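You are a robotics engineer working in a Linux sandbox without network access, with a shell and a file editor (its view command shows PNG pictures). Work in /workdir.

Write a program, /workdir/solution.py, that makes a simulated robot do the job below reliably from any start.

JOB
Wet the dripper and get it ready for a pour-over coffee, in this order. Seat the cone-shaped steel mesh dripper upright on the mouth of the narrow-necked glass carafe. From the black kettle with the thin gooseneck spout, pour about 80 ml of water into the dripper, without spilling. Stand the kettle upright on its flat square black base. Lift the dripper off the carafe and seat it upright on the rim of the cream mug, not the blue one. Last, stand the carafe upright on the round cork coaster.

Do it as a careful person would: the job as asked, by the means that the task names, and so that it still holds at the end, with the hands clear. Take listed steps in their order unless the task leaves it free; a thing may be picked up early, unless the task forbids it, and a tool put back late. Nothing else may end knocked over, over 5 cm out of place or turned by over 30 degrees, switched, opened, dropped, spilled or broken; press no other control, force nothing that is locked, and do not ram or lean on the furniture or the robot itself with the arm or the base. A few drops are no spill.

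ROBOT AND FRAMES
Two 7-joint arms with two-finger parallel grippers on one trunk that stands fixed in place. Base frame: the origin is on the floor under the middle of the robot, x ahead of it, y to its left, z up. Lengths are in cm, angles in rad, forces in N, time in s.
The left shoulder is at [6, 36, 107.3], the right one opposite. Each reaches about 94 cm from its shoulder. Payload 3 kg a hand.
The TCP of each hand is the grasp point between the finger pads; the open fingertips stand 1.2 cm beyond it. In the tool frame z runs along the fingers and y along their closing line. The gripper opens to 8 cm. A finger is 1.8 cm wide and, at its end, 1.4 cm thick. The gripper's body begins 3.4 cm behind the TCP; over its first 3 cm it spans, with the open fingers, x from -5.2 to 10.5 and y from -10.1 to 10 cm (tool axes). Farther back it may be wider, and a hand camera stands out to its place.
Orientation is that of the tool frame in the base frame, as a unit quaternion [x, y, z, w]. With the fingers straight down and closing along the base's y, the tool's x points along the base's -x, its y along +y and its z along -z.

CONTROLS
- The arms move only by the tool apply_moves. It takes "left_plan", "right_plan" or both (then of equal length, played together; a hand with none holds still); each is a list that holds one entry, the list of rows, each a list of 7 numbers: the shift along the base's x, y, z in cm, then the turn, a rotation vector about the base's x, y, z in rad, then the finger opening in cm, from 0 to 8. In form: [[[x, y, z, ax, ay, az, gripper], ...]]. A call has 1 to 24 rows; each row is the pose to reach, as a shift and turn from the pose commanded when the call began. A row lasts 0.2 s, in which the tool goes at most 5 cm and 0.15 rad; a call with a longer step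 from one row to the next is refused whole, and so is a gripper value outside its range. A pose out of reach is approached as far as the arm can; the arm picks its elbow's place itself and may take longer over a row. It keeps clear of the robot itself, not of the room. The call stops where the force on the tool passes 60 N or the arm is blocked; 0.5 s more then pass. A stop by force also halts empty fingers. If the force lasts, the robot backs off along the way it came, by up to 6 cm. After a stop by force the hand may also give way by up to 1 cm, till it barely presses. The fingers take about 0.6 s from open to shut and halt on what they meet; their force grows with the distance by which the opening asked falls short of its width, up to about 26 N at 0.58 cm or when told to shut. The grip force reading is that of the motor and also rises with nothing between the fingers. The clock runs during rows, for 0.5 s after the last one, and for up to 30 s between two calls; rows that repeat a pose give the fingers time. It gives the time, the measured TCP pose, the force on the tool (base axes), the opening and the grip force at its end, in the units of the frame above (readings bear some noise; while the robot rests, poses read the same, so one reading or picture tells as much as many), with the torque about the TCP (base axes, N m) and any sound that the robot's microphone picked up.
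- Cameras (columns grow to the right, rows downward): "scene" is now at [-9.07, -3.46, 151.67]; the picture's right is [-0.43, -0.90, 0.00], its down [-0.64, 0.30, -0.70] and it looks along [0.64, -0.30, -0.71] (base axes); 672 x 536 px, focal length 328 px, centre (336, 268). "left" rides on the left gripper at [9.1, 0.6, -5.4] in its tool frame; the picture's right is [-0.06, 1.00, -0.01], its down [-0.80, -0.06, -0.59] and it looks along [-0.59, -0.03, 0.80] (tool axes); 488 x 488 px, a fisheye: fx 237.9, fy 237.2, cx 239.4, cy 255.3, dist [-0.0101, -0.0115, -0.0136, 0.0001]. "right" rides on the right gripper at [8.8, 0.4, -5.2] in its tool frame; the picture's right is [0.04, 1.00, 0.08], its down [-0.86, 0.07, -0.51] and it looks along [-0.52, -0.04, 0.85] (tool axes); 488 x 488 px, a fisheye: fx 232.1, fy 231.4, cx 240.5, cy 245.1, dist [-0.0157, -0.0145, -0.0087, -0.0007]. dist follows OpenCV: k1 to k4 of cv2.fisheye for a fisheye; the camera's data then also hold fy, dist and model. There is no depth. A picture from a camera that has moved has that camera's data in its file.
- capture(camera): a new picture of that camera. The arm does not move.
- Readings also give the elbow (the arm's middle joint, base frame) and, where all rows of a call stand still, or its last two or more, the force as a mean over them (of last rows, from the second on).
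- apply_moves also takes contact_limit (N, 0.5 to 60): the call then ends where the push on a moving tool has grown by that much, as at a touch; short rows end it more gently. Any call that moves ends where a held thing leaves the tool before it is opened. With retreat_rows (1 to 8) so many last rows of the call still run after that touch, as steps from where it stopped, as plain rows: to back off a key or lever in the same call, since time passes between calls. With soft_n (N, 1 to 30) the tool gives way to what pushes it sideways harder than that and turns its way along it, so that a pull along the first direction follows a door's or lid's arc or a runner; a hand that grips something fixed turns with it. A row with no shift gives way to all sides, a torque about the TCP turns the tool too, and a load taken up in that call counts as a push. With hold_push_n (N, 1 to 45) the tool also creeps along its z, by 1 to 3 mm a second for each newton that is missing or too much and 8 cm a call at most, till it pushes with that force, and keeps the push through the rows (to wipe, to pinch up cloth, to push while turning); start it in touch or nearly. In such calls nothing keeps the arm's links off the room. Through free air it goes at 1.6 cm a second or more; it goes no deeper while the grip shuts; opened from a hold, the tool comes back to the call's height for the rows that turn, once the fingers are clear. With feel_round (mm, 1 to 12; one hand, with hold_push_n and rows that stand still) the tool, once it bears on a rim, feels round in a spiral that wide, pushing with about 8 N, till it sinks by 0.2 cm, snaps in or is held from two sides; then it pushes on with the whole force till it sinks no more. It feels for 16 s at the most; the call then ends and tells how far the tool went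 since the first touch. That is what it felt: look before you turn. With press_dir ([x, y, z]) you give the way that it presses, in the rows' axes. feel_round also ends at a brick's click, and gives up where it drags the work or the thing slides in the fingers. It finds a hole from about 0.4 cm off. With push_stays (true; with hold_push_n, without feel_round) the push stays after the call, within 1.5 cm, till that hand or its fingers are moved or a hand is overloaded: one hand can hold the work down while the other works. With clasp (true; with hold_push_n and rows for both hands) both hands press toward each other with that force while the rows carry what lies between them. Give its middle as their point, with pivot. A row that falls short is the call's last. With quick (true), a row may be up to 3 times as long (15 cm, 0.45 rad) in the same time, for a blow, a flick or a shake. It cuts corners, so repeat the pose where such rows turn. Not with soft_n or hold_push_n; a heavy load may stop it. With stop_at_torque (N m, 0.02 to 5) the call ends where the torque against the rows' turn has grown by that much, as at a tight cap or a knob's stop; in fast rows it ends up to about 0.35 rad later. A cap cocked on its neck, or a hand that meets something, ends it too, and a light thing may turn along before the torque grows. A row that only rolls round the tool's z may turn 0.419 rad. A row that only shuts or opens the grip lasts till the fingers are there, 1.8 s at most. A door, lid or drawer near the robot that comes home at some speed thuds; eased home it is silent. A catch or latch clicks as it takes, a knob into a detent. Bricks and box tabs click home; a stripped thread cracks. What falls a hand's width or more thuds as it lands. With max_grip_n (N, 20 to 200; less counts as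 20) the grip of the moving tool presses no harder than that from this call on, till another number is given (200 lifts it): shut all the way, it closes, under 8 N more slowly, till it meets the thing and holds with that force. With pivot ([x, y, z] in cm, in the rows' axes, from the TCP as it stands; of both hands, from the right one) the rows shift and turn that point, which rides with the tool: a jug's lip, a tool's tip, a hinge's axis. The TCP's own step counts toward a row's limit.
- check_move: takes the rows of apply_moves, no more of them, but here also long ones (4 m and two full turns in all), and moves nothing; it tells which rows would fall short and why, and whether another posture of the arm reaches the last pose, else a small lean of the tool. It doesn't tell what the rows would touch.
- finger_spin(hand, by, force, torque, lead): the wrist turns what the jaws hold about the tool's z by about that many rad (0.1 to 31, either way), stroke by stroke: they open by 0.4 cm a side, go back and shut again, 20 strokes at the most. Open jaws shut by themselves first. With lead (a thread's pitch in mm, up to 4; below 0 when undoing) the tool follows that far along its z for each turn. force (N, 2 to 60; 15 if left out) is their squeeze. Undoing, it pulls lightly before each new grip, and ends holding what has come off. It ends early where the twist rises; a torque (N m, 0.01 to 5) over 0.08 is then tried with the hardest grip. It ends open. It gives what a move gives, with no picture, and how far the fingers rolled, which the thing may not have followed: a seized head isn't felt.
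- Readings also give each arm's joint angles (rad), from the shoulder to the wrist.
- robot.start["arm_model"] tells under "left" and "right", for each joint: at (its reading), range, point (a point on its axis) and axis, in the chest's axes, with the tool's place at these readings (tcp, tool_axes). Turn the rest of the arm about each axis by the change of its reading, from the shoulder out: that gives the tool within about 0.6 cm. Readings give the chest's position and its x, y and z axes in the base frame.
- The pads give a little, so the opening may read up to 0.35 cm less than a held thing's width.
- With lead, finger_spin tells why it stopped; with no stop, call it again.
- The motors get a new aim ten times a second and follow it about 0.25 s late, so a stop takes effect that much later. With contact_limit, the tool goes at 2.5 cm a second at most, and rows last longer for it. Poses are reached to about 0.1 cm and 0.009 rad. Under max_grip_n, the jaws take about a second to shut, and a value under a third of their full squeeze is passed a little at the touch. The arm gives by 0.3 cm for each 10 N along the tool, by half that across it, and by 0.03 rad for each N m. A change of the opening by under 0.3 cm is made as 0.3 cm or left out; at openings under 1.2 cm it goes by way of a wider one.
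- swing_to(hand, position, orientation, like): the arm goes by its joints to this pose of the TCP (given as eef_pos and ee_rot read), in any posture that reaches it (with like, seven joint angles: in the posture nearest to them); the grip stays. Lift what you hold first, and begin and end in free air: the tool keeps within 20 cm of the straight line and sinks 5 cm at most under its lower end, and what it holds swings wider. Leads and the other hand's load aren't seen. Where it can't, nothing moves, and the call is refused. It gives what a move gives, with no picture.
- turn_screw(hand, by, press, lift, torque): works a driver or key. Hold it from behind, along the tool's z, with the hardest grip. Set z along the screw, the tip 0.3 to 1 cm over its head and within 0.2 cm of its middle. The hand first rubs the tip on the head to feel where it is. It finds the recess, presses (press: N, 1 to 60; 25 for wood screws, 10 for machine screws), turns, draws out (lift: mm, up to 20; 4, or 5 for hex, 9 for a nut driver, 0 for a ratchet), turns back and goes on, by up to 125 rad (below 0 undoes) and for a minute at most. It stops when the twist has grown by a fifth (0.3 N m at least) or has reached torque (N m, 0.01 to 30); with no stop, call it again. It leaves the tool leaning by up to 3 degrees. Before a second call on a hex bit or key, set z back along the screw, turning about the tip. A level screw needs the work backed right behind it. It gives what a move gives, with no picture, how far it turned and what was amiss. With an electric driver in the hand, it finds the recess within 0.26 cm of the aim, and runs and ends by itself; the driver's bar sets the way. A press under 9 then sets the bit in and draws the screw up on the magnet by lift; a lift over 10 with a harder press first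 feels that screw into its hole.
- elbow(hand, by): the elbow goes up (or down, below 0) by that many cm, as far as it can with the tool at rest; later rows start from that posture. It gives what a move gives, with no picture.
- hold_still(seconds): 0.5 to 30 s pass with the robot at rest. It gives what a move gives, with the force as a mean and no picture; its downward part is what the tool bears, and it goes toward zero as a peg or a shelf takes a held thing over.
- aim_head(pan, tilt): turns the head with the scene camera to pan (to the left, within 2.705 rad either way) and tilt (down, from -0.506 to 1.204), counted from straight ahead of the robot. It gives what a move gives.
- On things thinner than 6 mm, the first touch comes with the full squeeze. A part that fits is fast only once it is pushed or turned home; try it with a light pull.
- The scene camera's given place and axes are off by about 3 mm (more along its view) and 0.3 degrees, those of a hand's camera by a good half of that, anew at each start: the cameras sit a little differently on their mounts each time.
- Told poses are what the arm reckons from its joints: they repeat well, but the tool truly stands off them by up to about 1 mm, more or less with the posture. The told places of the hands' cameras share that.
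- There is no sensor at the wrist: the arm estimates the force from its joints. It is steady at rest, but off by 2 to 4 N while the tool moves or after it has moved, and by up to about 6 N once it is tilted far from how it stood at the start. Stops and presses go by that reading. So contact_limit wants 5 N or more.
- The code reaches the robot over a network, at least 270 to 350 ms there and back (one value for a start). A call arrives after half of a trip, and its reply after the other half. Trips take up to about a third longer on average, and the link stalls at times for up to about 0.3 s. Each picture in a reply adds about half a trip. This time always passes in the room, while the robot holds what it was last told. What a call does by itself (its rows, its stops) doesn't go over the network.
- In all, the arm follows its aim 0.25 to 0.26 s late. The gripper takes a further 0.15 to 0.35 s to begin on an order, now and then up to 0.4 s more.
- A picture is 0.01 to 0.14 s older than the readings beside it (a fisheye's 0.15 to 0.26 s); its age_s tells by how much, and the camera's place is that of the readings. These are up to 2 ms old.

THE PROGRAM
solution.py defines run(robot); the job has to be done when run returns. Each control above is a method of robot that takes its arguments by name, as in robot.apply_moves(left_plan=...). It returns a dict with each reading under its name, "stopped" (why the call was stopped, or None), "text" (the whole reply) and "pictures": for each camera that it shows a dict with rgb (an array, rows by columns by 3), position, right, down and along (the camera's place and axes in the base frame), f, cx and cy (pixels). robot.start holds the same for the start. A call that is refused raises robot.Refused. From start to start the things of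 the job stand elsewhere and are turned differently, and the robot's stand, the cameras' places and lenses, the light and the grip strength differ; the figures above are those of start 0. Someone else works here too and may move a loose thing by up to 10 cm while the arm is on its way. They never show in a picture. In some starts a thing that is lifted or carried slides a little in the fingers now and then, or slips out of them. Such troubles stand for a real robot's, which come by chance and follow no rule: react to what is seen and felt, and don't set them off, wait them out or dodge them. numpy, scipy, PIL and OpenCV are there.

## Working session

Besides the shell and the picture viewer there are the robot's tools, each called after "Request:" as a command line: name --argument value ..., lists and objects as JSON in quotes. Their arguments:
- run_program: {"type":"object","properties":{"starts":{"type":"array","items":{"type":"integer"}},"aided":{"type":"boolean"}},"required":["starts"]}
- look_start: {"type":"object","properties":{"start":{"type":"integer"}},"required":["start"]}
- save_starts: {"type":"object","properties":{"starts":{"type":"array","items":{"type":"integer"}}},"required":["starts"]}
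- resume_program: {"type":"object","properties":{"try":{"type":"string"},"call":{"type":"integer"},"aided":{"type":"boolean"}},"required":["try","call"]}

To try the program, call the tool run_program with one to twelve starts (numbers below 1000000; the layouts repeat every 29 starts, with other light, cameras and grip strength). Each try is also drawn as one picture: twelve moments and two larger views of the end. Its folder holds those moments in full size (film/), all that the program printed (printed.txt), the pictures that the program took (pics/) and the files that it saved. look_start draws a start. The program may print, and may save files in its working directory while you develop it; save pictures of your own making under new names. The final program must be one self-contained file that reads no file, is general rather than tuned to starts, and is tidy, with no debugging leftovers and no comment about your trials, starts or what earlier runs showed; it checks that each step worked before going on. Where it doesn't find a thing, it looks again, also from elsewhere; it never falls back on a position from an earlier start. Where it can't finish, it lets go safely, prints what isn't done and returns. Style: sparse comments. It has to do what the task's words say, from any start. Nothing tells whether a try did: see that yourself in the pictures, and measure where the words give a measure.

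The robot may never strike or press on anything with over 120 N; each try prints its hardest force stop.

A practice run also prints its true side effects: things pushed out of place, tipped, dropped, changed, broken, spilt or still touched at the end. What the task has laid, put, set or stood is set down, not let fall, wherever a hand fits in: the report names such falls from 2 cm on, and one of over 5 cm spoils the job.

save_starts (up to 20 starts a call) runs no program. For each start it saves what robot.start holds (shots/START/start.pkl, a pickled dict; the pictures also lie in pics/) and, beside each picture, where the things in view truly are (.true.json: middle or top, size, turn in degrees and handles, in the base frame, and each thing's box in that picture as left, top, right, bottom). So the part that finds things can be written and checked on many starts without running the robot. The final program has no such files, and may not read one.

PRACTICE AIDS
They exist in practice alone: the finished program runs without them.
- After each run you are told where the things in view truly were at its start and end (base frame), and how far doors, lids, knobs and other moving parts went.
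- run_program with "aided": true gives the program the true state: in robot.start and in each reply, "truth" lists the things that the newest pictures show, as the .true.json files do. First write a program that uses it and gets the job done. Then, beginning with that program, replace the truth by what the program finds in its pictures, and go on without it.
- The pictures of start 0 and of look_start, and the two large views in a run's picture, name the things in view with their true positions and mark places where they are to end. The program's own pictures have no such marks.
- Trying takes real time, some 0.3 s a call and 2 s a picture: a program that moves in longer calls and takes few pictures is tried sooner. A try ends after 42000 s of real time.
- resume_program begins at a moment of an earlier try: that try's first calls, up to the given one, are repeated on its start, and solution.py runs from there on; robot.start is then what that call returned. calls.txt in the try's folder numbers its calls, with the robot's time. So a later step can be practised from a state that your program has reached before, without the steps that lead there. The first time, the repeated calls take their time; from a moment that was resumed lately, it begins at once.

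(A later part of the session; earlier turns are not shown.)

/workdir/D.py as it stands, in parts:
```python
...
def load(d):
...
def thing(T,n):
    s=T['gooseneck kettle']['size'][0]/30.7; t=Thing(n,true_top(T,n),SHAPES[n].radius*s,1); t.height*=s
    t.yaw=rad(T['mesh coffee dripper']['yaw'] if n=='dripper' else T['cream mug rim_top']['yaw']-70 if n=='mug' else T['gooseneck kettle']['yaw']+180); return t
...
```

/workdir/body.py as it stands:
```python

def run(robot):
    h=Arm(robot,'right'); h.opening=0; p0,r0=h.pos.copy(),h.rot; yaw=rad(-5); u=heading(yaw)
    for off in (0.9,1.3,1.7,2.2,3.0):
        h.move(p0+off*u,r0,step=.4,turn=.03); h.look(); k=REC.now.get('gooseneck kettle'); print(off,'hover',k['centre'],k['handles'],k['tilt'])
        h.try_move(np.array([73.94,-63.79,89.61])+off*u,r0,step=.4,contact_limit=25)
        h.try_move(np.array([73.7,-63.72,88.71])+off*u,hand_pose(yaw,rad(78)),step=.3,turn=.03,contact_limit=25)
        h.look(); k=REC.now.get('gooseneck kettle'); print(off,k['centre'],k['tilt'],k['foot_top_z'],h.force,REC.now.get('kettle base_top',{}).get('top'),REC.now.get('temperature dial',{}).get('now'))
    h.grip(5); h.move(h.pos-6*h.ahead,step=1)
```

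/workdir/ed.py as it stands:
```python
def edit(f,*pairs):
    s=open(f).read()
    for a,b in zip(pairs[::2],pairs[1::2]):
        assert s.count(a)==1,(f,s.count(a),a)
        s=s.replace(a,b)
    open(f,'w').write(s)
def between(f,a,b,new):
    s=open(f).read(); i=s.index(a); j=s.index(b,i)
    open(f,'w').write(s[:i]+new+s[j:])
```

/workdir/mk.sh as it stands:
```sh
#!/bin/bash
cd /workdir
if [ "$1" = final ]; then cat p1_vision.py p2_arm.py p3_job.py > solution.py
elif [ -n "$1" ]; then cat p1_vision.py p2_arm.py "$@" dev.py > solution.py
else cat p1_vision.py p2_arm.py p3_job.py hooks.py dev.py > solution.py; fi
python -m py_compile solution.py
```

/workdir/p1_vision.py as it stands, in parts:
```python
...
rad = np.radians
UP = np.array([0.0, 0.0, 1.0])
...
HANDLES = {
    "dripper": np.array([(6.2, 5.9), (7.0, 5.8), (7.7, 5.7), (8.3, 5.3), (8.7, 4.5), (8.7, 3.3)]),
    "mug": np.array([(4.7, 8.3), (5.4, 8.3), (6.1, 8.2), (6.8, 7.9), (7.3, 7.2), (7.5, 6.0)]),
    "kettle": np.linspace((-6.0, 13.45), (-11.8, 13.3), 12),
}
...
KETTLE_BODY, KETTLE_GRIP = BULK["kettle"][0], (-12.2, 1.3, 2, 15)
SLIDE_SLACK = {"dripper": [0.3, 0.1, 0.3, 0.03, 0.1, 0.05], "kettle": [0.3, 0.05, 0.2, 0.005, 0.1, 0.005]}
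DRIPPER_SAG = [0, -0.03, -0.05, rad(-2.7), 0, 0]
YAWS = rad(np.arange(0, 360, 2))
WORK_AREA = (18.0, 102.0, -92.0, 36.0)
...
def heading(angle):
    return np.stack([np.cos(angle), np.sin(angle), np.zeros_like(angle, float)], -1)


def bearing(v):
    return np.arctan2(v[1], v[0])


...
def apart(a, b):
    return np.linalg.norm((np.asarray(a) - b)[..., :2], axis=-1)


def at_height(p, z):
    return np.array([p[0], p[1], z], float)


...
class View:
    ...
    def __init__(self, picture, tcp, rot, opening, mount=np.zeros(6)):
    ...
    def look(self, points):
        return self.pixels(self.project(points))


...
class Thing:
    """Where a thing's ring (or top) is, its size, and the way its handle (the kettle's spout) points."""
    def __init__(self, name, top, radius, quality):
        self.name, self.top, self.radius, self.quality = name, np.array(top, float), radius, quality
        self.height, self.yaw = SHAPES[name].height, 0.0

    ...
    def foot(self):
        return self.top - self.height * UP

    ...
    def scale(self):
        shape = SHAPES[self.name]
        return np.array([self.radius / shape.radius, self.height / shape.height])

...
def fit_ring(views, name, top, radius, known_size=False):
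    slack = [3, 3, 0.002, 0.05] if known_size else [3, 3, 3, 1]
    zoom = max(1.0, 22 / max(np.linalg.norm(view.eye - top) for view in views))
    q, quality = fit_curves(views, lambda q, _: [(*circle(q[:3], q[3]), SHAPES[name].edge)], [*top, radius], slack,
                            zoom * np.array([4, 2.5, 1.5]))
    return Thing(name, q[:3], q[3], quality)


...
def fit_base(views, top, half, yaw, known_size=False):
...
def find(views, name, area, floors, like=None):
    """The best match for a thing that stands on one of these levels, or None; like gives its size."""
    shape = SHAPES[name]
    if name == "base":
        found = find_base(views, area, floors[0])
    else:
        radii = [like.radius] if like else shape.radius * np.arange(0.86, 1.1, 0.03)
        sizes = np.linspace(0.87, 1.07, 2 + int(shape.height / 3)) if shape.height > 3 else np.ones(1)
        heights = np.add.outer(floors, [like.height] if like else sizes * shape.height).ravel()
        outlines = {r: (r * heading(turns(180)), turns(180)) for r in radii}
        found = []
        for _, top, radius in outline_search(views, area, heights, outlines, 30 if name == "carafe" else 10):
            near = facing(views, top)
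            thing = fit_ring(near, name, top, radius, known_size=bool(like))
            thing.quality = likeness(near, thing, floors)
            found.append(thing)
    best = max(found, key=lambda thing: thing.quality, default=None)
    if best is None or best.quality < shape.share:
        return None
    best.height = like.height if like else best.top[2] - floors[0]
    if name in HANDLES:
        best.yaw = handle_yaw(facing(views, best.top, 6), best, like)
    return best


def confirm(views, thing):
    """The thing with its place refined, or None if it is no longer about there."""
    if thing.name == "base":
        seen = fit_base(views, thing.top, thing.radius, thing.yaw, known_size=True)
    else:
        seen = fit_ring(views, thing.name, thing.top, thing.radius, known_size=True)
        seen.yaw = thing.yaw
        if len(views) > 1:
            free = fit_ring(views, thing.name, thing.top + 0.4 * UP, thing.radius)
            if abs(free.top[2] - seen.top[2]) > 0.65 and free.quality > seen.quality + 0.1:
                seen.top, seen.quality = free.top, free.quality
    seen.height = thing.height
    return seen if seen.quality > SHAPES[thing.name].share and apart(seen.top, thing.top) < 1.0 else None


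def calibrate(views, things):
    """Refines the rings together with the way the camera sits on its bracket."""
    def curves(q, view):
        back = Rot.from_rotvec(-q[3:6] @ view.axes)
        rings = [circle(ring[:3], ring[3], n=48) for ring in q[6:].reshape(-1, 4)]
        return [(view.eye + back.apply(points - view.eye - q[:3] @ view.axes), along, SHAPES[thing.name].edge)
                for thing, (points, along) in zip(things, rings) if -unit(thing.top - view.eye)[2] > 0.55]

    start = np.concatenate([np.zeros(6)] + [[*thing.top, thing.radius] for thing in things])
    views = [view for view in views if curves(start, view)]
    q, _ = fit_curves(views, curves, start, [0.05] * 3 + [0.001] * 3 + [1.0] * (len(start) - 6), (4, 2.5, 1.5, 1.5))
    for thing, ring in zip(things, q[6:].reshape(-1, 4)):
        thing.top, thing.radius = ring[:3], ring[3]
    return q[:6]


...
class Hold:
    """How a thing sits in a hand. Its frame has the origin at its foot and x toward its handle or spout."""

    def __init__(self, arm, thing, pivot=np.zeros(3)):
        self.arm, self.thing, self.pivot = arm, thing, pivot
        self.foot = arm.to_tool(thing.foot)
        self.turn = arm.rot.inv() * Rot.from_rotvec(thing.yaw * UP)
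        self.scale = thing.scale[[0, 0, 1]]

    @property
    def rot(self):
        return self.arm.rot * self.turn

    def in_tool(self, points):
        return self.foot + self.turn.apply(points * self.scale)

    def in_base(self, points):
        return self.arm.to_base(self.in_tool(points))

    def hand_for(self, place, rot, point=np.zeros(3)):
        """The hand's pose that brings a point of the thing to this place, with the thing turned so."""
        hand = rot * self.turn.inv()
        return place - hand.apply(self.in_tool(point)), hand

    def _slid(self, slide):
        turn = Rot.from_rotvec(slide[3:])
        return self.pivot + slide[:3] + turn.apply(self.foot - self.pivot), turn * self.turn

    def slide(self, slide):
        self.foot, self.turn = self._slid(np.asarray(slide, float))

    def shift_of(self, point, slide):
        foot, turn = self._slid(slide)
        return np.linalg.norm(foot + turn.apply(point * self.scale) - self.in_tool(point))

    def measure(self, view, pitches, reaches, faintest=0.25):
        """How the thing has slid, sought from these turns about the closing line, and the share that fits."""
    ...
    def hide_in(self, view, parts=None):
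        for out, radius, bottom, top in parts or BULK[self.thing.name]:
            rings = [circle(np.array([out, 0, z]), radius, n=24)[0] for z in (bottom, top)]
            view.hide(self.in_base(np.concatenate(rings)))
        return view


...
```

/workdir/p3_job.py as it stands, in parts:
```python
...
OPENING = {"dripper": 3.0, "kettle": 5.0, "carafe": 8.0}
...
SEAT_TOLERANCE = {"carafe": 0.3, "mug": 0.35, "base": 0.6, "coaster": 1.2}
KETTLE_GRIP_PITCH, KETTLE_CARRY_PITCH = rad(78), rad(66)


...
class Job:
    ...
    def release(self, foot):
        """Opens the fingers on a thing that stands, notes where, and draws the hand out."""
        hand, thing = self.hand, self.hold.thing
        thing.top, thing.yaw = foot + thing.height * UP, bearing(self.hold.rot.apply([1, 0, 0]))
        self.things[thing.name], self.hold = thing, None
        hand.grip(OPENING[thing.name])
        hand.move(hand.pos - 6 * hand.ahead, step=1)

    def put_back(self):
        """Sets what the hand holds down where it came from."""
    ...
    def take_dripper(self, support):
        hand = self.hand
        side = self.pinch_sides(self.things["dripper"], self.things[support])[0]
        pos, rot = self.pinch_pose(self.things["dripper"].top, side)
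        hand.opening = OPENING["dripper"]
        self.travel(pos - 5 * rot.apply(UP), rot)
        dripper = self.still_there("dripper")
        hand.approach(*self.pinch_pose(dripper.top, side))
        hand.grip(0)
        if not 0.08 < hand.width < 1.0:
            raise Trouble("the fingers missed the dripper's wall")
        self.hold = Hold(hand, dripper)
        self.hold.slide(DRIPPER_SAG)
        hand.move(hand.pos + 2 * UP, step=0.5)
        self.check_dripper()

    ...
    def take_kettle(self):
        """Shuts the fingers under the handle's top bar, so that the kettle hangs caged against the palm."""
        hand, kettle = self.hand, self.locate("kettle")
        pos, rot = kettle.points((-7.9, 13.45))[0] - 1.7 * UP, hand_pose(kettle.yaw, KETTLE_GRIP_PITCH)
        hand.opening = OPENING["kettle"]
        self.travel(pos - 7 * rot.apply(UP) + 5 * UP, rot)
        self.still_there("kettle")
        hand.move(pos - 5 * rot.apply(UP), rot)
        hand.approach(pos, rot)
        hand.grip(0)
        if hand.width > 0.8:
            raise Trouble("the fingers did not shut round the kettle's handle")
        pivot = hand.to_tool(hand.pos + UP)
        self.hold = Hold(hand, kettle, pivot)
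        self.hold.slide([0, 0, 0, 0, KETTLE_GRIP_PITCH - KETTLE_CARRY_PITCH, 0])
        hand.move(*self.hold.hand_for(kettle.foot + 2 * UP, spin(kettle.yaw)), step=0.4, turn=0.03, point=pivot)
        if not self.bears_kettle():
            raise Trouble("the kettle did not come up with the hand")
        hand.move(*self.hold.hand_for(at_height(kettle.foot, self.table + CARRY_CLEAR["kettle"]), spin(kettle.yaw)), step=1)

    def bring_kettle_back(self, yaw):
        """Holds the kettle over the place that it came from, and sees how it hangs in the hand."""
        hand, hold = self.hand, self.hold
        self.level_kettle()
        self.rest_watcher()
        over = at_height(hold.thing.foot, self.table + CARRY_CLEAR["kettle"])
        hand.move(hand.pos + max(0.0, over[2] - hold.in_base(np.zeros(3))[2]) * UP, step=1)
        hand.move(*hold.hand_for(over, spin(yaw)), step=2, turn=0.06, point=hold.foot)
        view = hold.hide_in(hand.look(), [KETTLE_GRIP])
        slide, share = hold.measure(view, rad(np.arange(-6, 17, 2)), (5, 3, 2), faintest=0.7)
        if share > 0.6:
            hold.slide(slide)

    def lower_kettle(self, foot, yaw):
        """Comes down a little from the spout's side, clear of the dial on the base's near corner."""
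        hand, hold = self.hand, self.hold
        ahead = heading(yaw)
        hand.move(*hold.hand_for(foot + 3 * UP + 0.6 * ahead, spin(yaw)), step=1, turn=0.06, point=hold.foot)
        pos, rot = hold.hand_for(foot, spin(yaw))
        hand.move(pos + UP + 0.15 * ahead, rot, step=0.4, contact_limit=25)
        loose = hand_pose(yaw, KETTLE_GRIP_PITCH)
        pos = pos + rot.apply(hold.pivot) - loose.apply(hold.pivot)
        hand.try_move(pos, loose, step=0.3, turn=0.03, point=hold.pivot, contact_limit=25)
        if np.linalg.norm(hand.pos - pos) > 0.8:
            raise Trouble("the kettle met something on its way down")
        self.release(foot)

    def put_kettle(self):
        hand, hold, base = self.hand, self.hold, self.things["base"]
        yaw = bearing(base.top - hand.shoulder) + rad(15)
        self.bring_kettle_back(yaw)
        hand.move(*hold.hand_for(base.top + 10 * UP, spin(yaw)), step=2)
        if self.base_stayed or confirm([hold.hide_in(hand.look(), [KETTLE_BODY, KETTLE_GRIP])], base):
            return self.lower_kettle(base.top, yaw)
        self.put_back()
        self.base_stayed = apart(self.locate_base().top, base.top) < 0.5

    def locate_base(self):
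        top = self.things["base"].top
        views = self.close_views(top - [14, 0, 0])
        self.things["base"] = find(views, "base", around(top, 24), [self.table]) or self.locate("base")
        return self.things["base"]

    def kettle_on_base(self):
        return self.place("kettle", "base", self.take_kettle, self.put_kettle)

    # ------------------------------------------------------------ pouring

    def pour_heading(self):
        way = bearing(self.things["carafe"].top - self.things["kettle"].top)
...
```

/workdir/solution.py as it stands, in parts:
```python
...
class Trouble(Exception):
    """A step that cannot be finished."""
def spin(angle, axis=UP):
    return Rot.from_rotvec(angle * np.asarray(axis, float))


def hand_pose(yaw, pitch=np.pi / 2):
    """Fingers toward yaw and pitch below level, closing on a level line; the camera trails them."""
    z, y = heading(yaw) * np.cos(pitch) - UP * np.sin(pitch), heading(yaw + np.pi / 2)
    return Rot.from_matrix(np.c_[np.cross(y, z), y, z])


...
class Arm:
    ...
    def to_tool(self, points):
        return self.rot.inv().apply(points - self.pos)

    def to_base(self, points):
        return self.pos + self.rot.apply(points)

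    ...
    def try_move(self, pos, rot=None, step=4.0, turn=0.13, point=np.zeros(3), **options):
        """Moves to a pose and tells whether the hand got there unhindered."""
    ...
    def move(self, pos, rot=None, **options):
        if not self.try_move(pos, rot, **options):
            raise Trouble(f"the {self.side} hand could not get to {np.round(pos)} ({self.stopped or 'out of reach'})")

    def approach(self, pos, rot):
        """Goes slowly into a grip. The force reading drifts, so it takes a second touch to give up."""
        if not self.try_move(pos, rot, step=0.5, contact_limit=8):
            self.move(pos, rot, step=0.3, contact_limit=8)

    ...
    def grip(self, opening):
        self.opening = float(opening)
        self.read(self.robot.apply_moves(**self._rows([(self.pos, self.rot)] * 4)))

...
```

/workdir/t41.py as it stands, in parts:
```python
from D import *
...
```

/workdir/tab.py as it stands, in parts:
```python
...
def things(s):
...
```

```bash
cd /workdir && python - <<'E'
from ed import *
edit('p1_vision.py','''    def __init__(self, arm, thing, pivot=np.zeros(3)):''','''    def __init__(self, arm, thing, sag=np.zeros(6), pivot=np.zeros(3)):''',
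'''        self.scale = thing.scale[[0, 0, 1]]

    @property
    def rot''','''        self.scale = thing.scale[[0, 0, 1]]
        self.first = self._slid(np.asarray(sag, float))
        self.reset()

    def reset(self):
        self.foot, self.turn = self.first

    @property
    def rot''','self._slid(np.asarray(slide, float))','self._slid(slide)',
'''    if thing.name == "base":
        seen = fit_base(views, thing.top, thing.radius, thing.yaw, known_size=True)
    else:
        seen = fit_ring(views, thing.name, thing.top, thing.radius, known_size=True)
        seen.yaw = thing.yaw
        if len(views) > 1:
            free = fit_ring(views, thing.name, thing.top + 0.4 * UP, thing.radius)
            if abs(free.top[2] - seen.top[2]) > 0.65 and free.quality > seen.quality + 0.1:
                seen.top, seen.quality = free.top, free.quality
''','''    if thing.name == "base":
        seen = fit_base(views, thing.top, thing.radius, thing.yaw, known_size=True)
    else:
        seen = fit_ring(views, thing.name, thing.top, thing.radius, known_size=True)
        seen.yaw = thing.yaw
''','''def calibrate(views''','''def note_if_raised(views, thing):
    """Corrects the place of a thing that stands clearly higher than it was taken to."""
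    free = fit_ring(views, thing.name, thing.top + 0.6 * UP, thing.radius)
    if free.top[2] > thing.top[2] + 0.65 and free.quality > thing.quality + 0.1:
        thing.top = free.top


def calibrate(views''','''DRIPPER_SAG = [0, -0.03, -0.05, rad(-2.7), 0, 0]
''','')
edit('p3_job.py','''        self.hold = Hold(hand, dripper)
        self.hold.slide(DRIPPER_SAG)
''','''        self.hold = Hold(hand, dripper, DRIPPER_SAG)
''','''KETTLE_GRIP_PITCH, KETTLE_CARRY_PITCH = rad(78), rad(66)
''','''KETTLE_GRIP_PITCH = rad(78)
DRIPPER_SAG, KETTLE_SAG = [0, -0.03, -0.05, rad(-2.7), 0, 0], [0, 0, 0, 0, rad(12), 0]
''','''                if name in HANDLES:
                    thing.yaw = handle_yaw''','''                if name in HANDLES:
                    note_if_raised(views, thing)
                    thing.yaw = handle_yaw''','''        hand.approach(pos, rot)
        hand.grip(0)
        if hand.width > 0.8:
            raise Trouble("the fingers did not shut round the kettle's handle")
        pivot = hand.to_tool(hand.pos + UP)
        self.hold = Hold(hand, kettle, pivot)
        self.hold.slide([0, 0, 0, 0, KETTLE_GRIP_PITCH - KETTLE_CARRY_PITCH, 0])
''','''        for deeper in (0.0, 0.4, 0.8, 1.2):
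            hand.approach(pos + deeper * rot.apply(UP), rot)
            hand.grip(0)
            if hand.width < 0.8:
                break
            hand.grip(OPENING["kettle"])
        else:
            raise Trouble("the fingers did not shut round the kettle's handle")
        pivot = hand.to_tool(hand.pos + UP)
        self.hold = Hold(hand, kettle, np.r_[deeper * UP, 0, KETTLE_SAG, 0], pivot)
''','[0, 0, 0, 0, rad(12), 0]','rad(12)',
'''        view = hold.hide_in(hand.look(), [KETTLE_GRIP])
        slide, share = hold.measure(view, rad(np.arange(-6, 17, 2)), (5, 3, 2), faintest=0.7)
        if share > 0.6:
            hold.slide(slide)
''','''        fresh = copy(hold)
        fresh.reset()
        view = fresh.hide_in(hand.look(), [KETTLE_GRIP])
        slide, share = fresh.measure(view, rad(np.arange(-6, 21, 2)), (5, 3, 2), faintest=0.7)
        if share > 0.55:
            hold.reset()
            hold.slide(slide)
''')
between('p3_job.py','    def lower_kettle(','    def locate_base(','''    def lower_kettle(self, foot, yaw):
        """Feels the kettle's socket over the base's plug, sets it down, and only then loosens the hold."""
        hand, hold = self.hand, self.hold

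        def bring(ahead, aside, up):
            pose = hold.hand_for(foot + spin(yaw).apply([ahead, aside, up]), spin(yaw))
            hand.try_move(*pose, step=0.4, turn=0.06, point=hold.foot, contact_limit=22)
            return hand.force[2]

        # It comes in from the spout's side, clear of the dial on the base's near corner.
        hand.move(*hold.hand_for(foot + 3 * UP + 0.5 * heading(yaw), spin(yaw)), step=1, turn=0.06, point=hold.foot)
        for offset in ((0.1, 0), (0.55, 0), (0.1, 0.5), (0.1, -0.5), (-0.3, 0), (0.1, 0)):
            hanging = bring(*offset, 1.2)
            if bring(*offset, 0.3) < hanging + 6:
                break
        bring(*offset, -0.35)
        stand = hold.in_base(np.zeros(3))
        if np.linalg.norm(stand - foot) > 1.2:
            raise Trouble("the kettle met something on its way down")
        loose = hand_pose(yaw, KETTLE_GRIP_PITCH)
        pos = hand.to_base(hold.pivot) - 0.1 * UP - loose.apply(hold.pivot)
        hand.try_move(pos, loose, turn=0.03, point=hold.pivot, contact_limit=22)
        self.release(at_height(stand, foot[2]))

    def put_kettle(self):
        hand, hold, base = self.hand, self.hold, self.things["base"]
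        yaw = bearing(base.top - hand.shoulder) + rad(15)
        self.bring_kettle_back(yaw)
        hand.move(*hold.hand_for(base.top + 10 * UP, spin(yaw)), step=2)
        seen = confirm([hold.hide_in(hand.look(), [KETTLE_BODY, KETTLE_GRIP])], base)
        if seen or self.base_stayed:
            return self.lower_kettle((base.top + (seen or base).top) / 2, yaw)
        self.put_back()
        self.base_stayed = apart(self.locate_base().top, base.top) < 0.5

''')
E
cat > res.py <<'E'
"""python res.py RUN_DIR PIC_N 'code' : builds solution.py that restores the Job's state of that picture and runs code"""
import sys,pickle,os,numpy as np
L=pickle.load(open(sys.argv[1]+'/log.pkl','rb')); p=[p for p in L if p['n']<=int(sys.argv[2])][-1]; r=[q for q in L if q['cam']=='right' and q['n']<=p['n']][-1]
li=lambda x:np.asarray(x).tolist() if not isinstance(x,str) else x
body='''

def run(robot):
    job=Job(robot); job.table=%r; job.hand.mount=np.array(%r); job.hand.opening=%r; REC.T.update(%r)
    for n,v in %r.items():
        t=Thing(n,v['top'],v['radius'],1); t.height,t.yaw=v['height'],v['yaw']; job.things[n]=t
    held=%r
    if held:
        h=job.hold=Hold(job.hand,job.things[%r],pivot=np.array(held[3])); h.first=np.array(held[0]),Rot.from_quat(held[1]); h.reset()
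    %s
'''%(float(p['table']),li(r['mount']),0. if p['held'] else round(p['read']['right_gripper_width']),{k:v for k,v in p['T'].items() if 'top' in k or 'kettle' in k or 'dripper' in k},{n:{a:li(b) for a,b in v.items()} for n,v in p['things'].items()},p['held'] and [li(x) for x in p['held']],sys.argv[4] if len(sys.argv)>4 else 'kettle',sys.argv[3])
open('body.py','w').write(body); os.system('./mk.sh p3_job.py body.py hooks.py'); print('state of',p['n'],p['tag'])
E
python res.py runs/019_start122 236 'print(job.kettle_on_base())'
```

```text
state of 236 locate kettle
```

Request:
resume_program --try "runs/019_start122" --call 235 --aided true

```text
start 122: the program ran to its end; ended at 407 s after 45 calls; force stops 0; side effects: none; picture: runs/020_start122/film.png
truly, at the start (base frame, cm): mesh coffee dripper middle [44.7, -6.4, 78.7], turned 3.0 degrees; carafe mouth top [53.7, -35.3, 92.2], turned -86.0 degrees; gooseneck kettle middle [59.9, -61.7, 82.3], turned -143.0 degrees; kettle base top [82.5, -64.4, 77.7], turned -92.0 degrees; cream mug rim top [53.0, -19.8, 84.6], turned -7.0 degrees; glass carafe middle [53.7, -35.3, 83.7], turned -86.0 degrees; coaster top [42.6, -27.1, 75.7], turned -25.0 degrees; press lever middle [70.4, -12.8, 99.8], turned to -0.0 degrees (shut 0.0, open 110.0); kettle lid middle [58.8, -62.6, 90.6], turned -143.0 degrees; coffee leveller middle [43.4, -57.3, 77.3], turned -92.0 degrees; press piston middle [74.0, -6.5, 92.3], slid to -0.0 (shut -0.1, open 8.6); coffee tamper middle [46.5, -52.4, 77.7], turned -92.0 degrees; brew cylinder middle [73.8, -6.8, 90.9], turned -119.0 degrees; tamping mat middle [45.0, -51.2, 75.3], turned -102.0 degrees; long spoon middle [45.4, -45.2, 75.8], turned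 -52.0 degrees; used tissue middle [39.0, -66.7, 76.0], its own corners [[45.8, -67.3, 75.5], [39.1, -61.8, 76.0], [32.4, -65.7, 75.2], [38.9, -71.2, 76.4]], 70% lying open
truly, at the end (base frame, cm): mesh coffee dripper middle [54.4, -34.0, 95.8], turned 64.0 degrees; carafe mouth top [53.7, -35.3, 92.2], turned -86.0 degrees; gooseneck kettle middle [83.8, -64.9, 84.8], turned 175.0 degrees; kettle base top [82.1, -64.5, 77.7], turned -93.0 degrees; cream mug rim top [53.0, -19.8, 84.6], turned -7.0 degrees; glass carafe middle [53.7, -35.3, 83.7], turned -86.0 degrees; coaster top [42.6, -27.1, 75.7], turned -25.0 degrees; kettle lid middle [82.4, -64.7, 93.1], turned 175.0 degrees; kettle switch middle [83.2, -53.6, 77.1], turned to 0.0 degrees (shut 0.0, open 14.0); temperature dial middle [73.4, -66.8, 78.3], turned to 184.0 degrees (shut 0.0, open 240.0); zip slider middle [78.7, -42.2, 79.6], slid to 0.0 (shut 0.0, open 23.2); kettle base middle [82.1, -64.5, 76.8], turned -120.0 degrees; cream pot lid middle [63.9, -43.7, 79.0], turned -111.0 degrees; cream pot middle [63.9, -43.7, 77.1], turned -111.0 degrees; case lid middle [92.1, -33.1, 83.3], turned to -0.0 degrees (shut 0.0, open 105.0); jug stopper middle [80.0, -94.1, 98.1], turned 13.0 degrees
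truly, parts that move: press lever turns from 0 (shut) to 110 (open) degrees: -0 at the start, -0 to -0 on the way, -0 at the end; press piston slides from -1 (shut) to 86 (open) mm: -0 at the start, -0 to -0 on the way, -0 at the end; zip slider slides from 0 (shut) to 232 (open) mm: 0 at the start, 0 to 0 on the way, 0 at the end; temperature dial turns from 0 (shut) to 240 (open) degrees: 180 at the start, 180 to 184 on the way, 184 at the end; grinder knob turns from 0 (shut) to 60 (open) degrees: 0 at the start, 0 to 0 on the way, 0 at the end; kettle switch turns from 0 (shut) to 14 (open) degrees: 0 at the start, 0 to 0 on the way, 0 at the end; case lid turns from 0 (shut) to 105 (open) degrees: -0 at the start, -0 to -0 on the way, -0 at the end
True
```

```bash
cd /workdir && sed 's/  */ /g' runs/020_start122/log.txt | cut -c1-150; python t41.py 'runs/020_*' 122
```

```text
#4 341s UNCONFIRMED kettle [ 0.83 -0.01 -0.84] q1.00 [ 0.49 -0.3 -0.84] q0.25
#4 341s locate kettle [-0.59 -0.37 -0.06] q0.41 yaw -7
#4 341s SEAT kettle base inf true [-1.05 -0.33]
#8 347s locate kettle [-0.62 -0.4 -0.06] q0.51 yaw -7
#11 352s still kettle [-0.78 -0.32 -0.06] q0.53
#14 359s stop: stopped in row 2 (right hand): the held thing left the tool; the commanded pose is now the [-1.6, -0.5, -1.4]
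#23 371s held kettle [-0.16 0.07 0.04] [-0.4 3.7 -0.1] 0.44 shift 1.50 err [-0.15 -0.21 0.7 ] fit [-0.29 -0.05 0.16] 4
#45 406s locate kettle [-0.17 -0.22 -0.04] q0.66 yaw -6
#45 406s SEAT kettle base 0.25 true [ 0.35 -0.28]
122 hover [0.04 0.04 9.2 ] pitch 2.5 end [ 0.39 -0.24 -0.07] dyaw -1 dist 81
    24 t374.1 [-7.26 -0.15 20.87] hp 66 [ -2.1  -0.6 -11.3] [ 0.    0.67 -0.01] [-0.79  0.55  0.44  1.71 -0.17  0.53 -0.23]
    26 t377.1 [-7.02 -0.07 14.02] hp 66 [ -0.1   0.1 -10.2] [-0.06  0.76 -0.01] [-0.75  0.66  0.39  1.72 -0.2   0.42 -0.21]
    27 t379.0 [-7.37 -0.09 12.18] hp 66 [  0.8  -0.1 -10.7] [0.07 0.99 0.06] [-0.75  0.69  0.39  1.73 -0.23  0.38 -0.2 ]
    28 t380.4 [-7.4  -0.1  11.67] hp 65 [-2.   0.8 -2. ] [-0.35 -0.04  0.19] [-0.74  0.69  0.37  1.75 -0.24  0.33 -0.19]
    29 t381.8 [-6.9  -0.09 11.95] hp 66 [-1.4 -0.  -7.9] [-0.15  0.06 -0.05] [-0.74  0.7   0.38  1.71 -0.23  0.39 -0.19]
    30 t383.1 [-7.01 -0.14 11.68] hp 65 [-6.2  0.1  0.9] [-0.34 -0.02  0.16] [-0.75  0.71  0.39  1.72 -0.23  0.35 -0.21]
```

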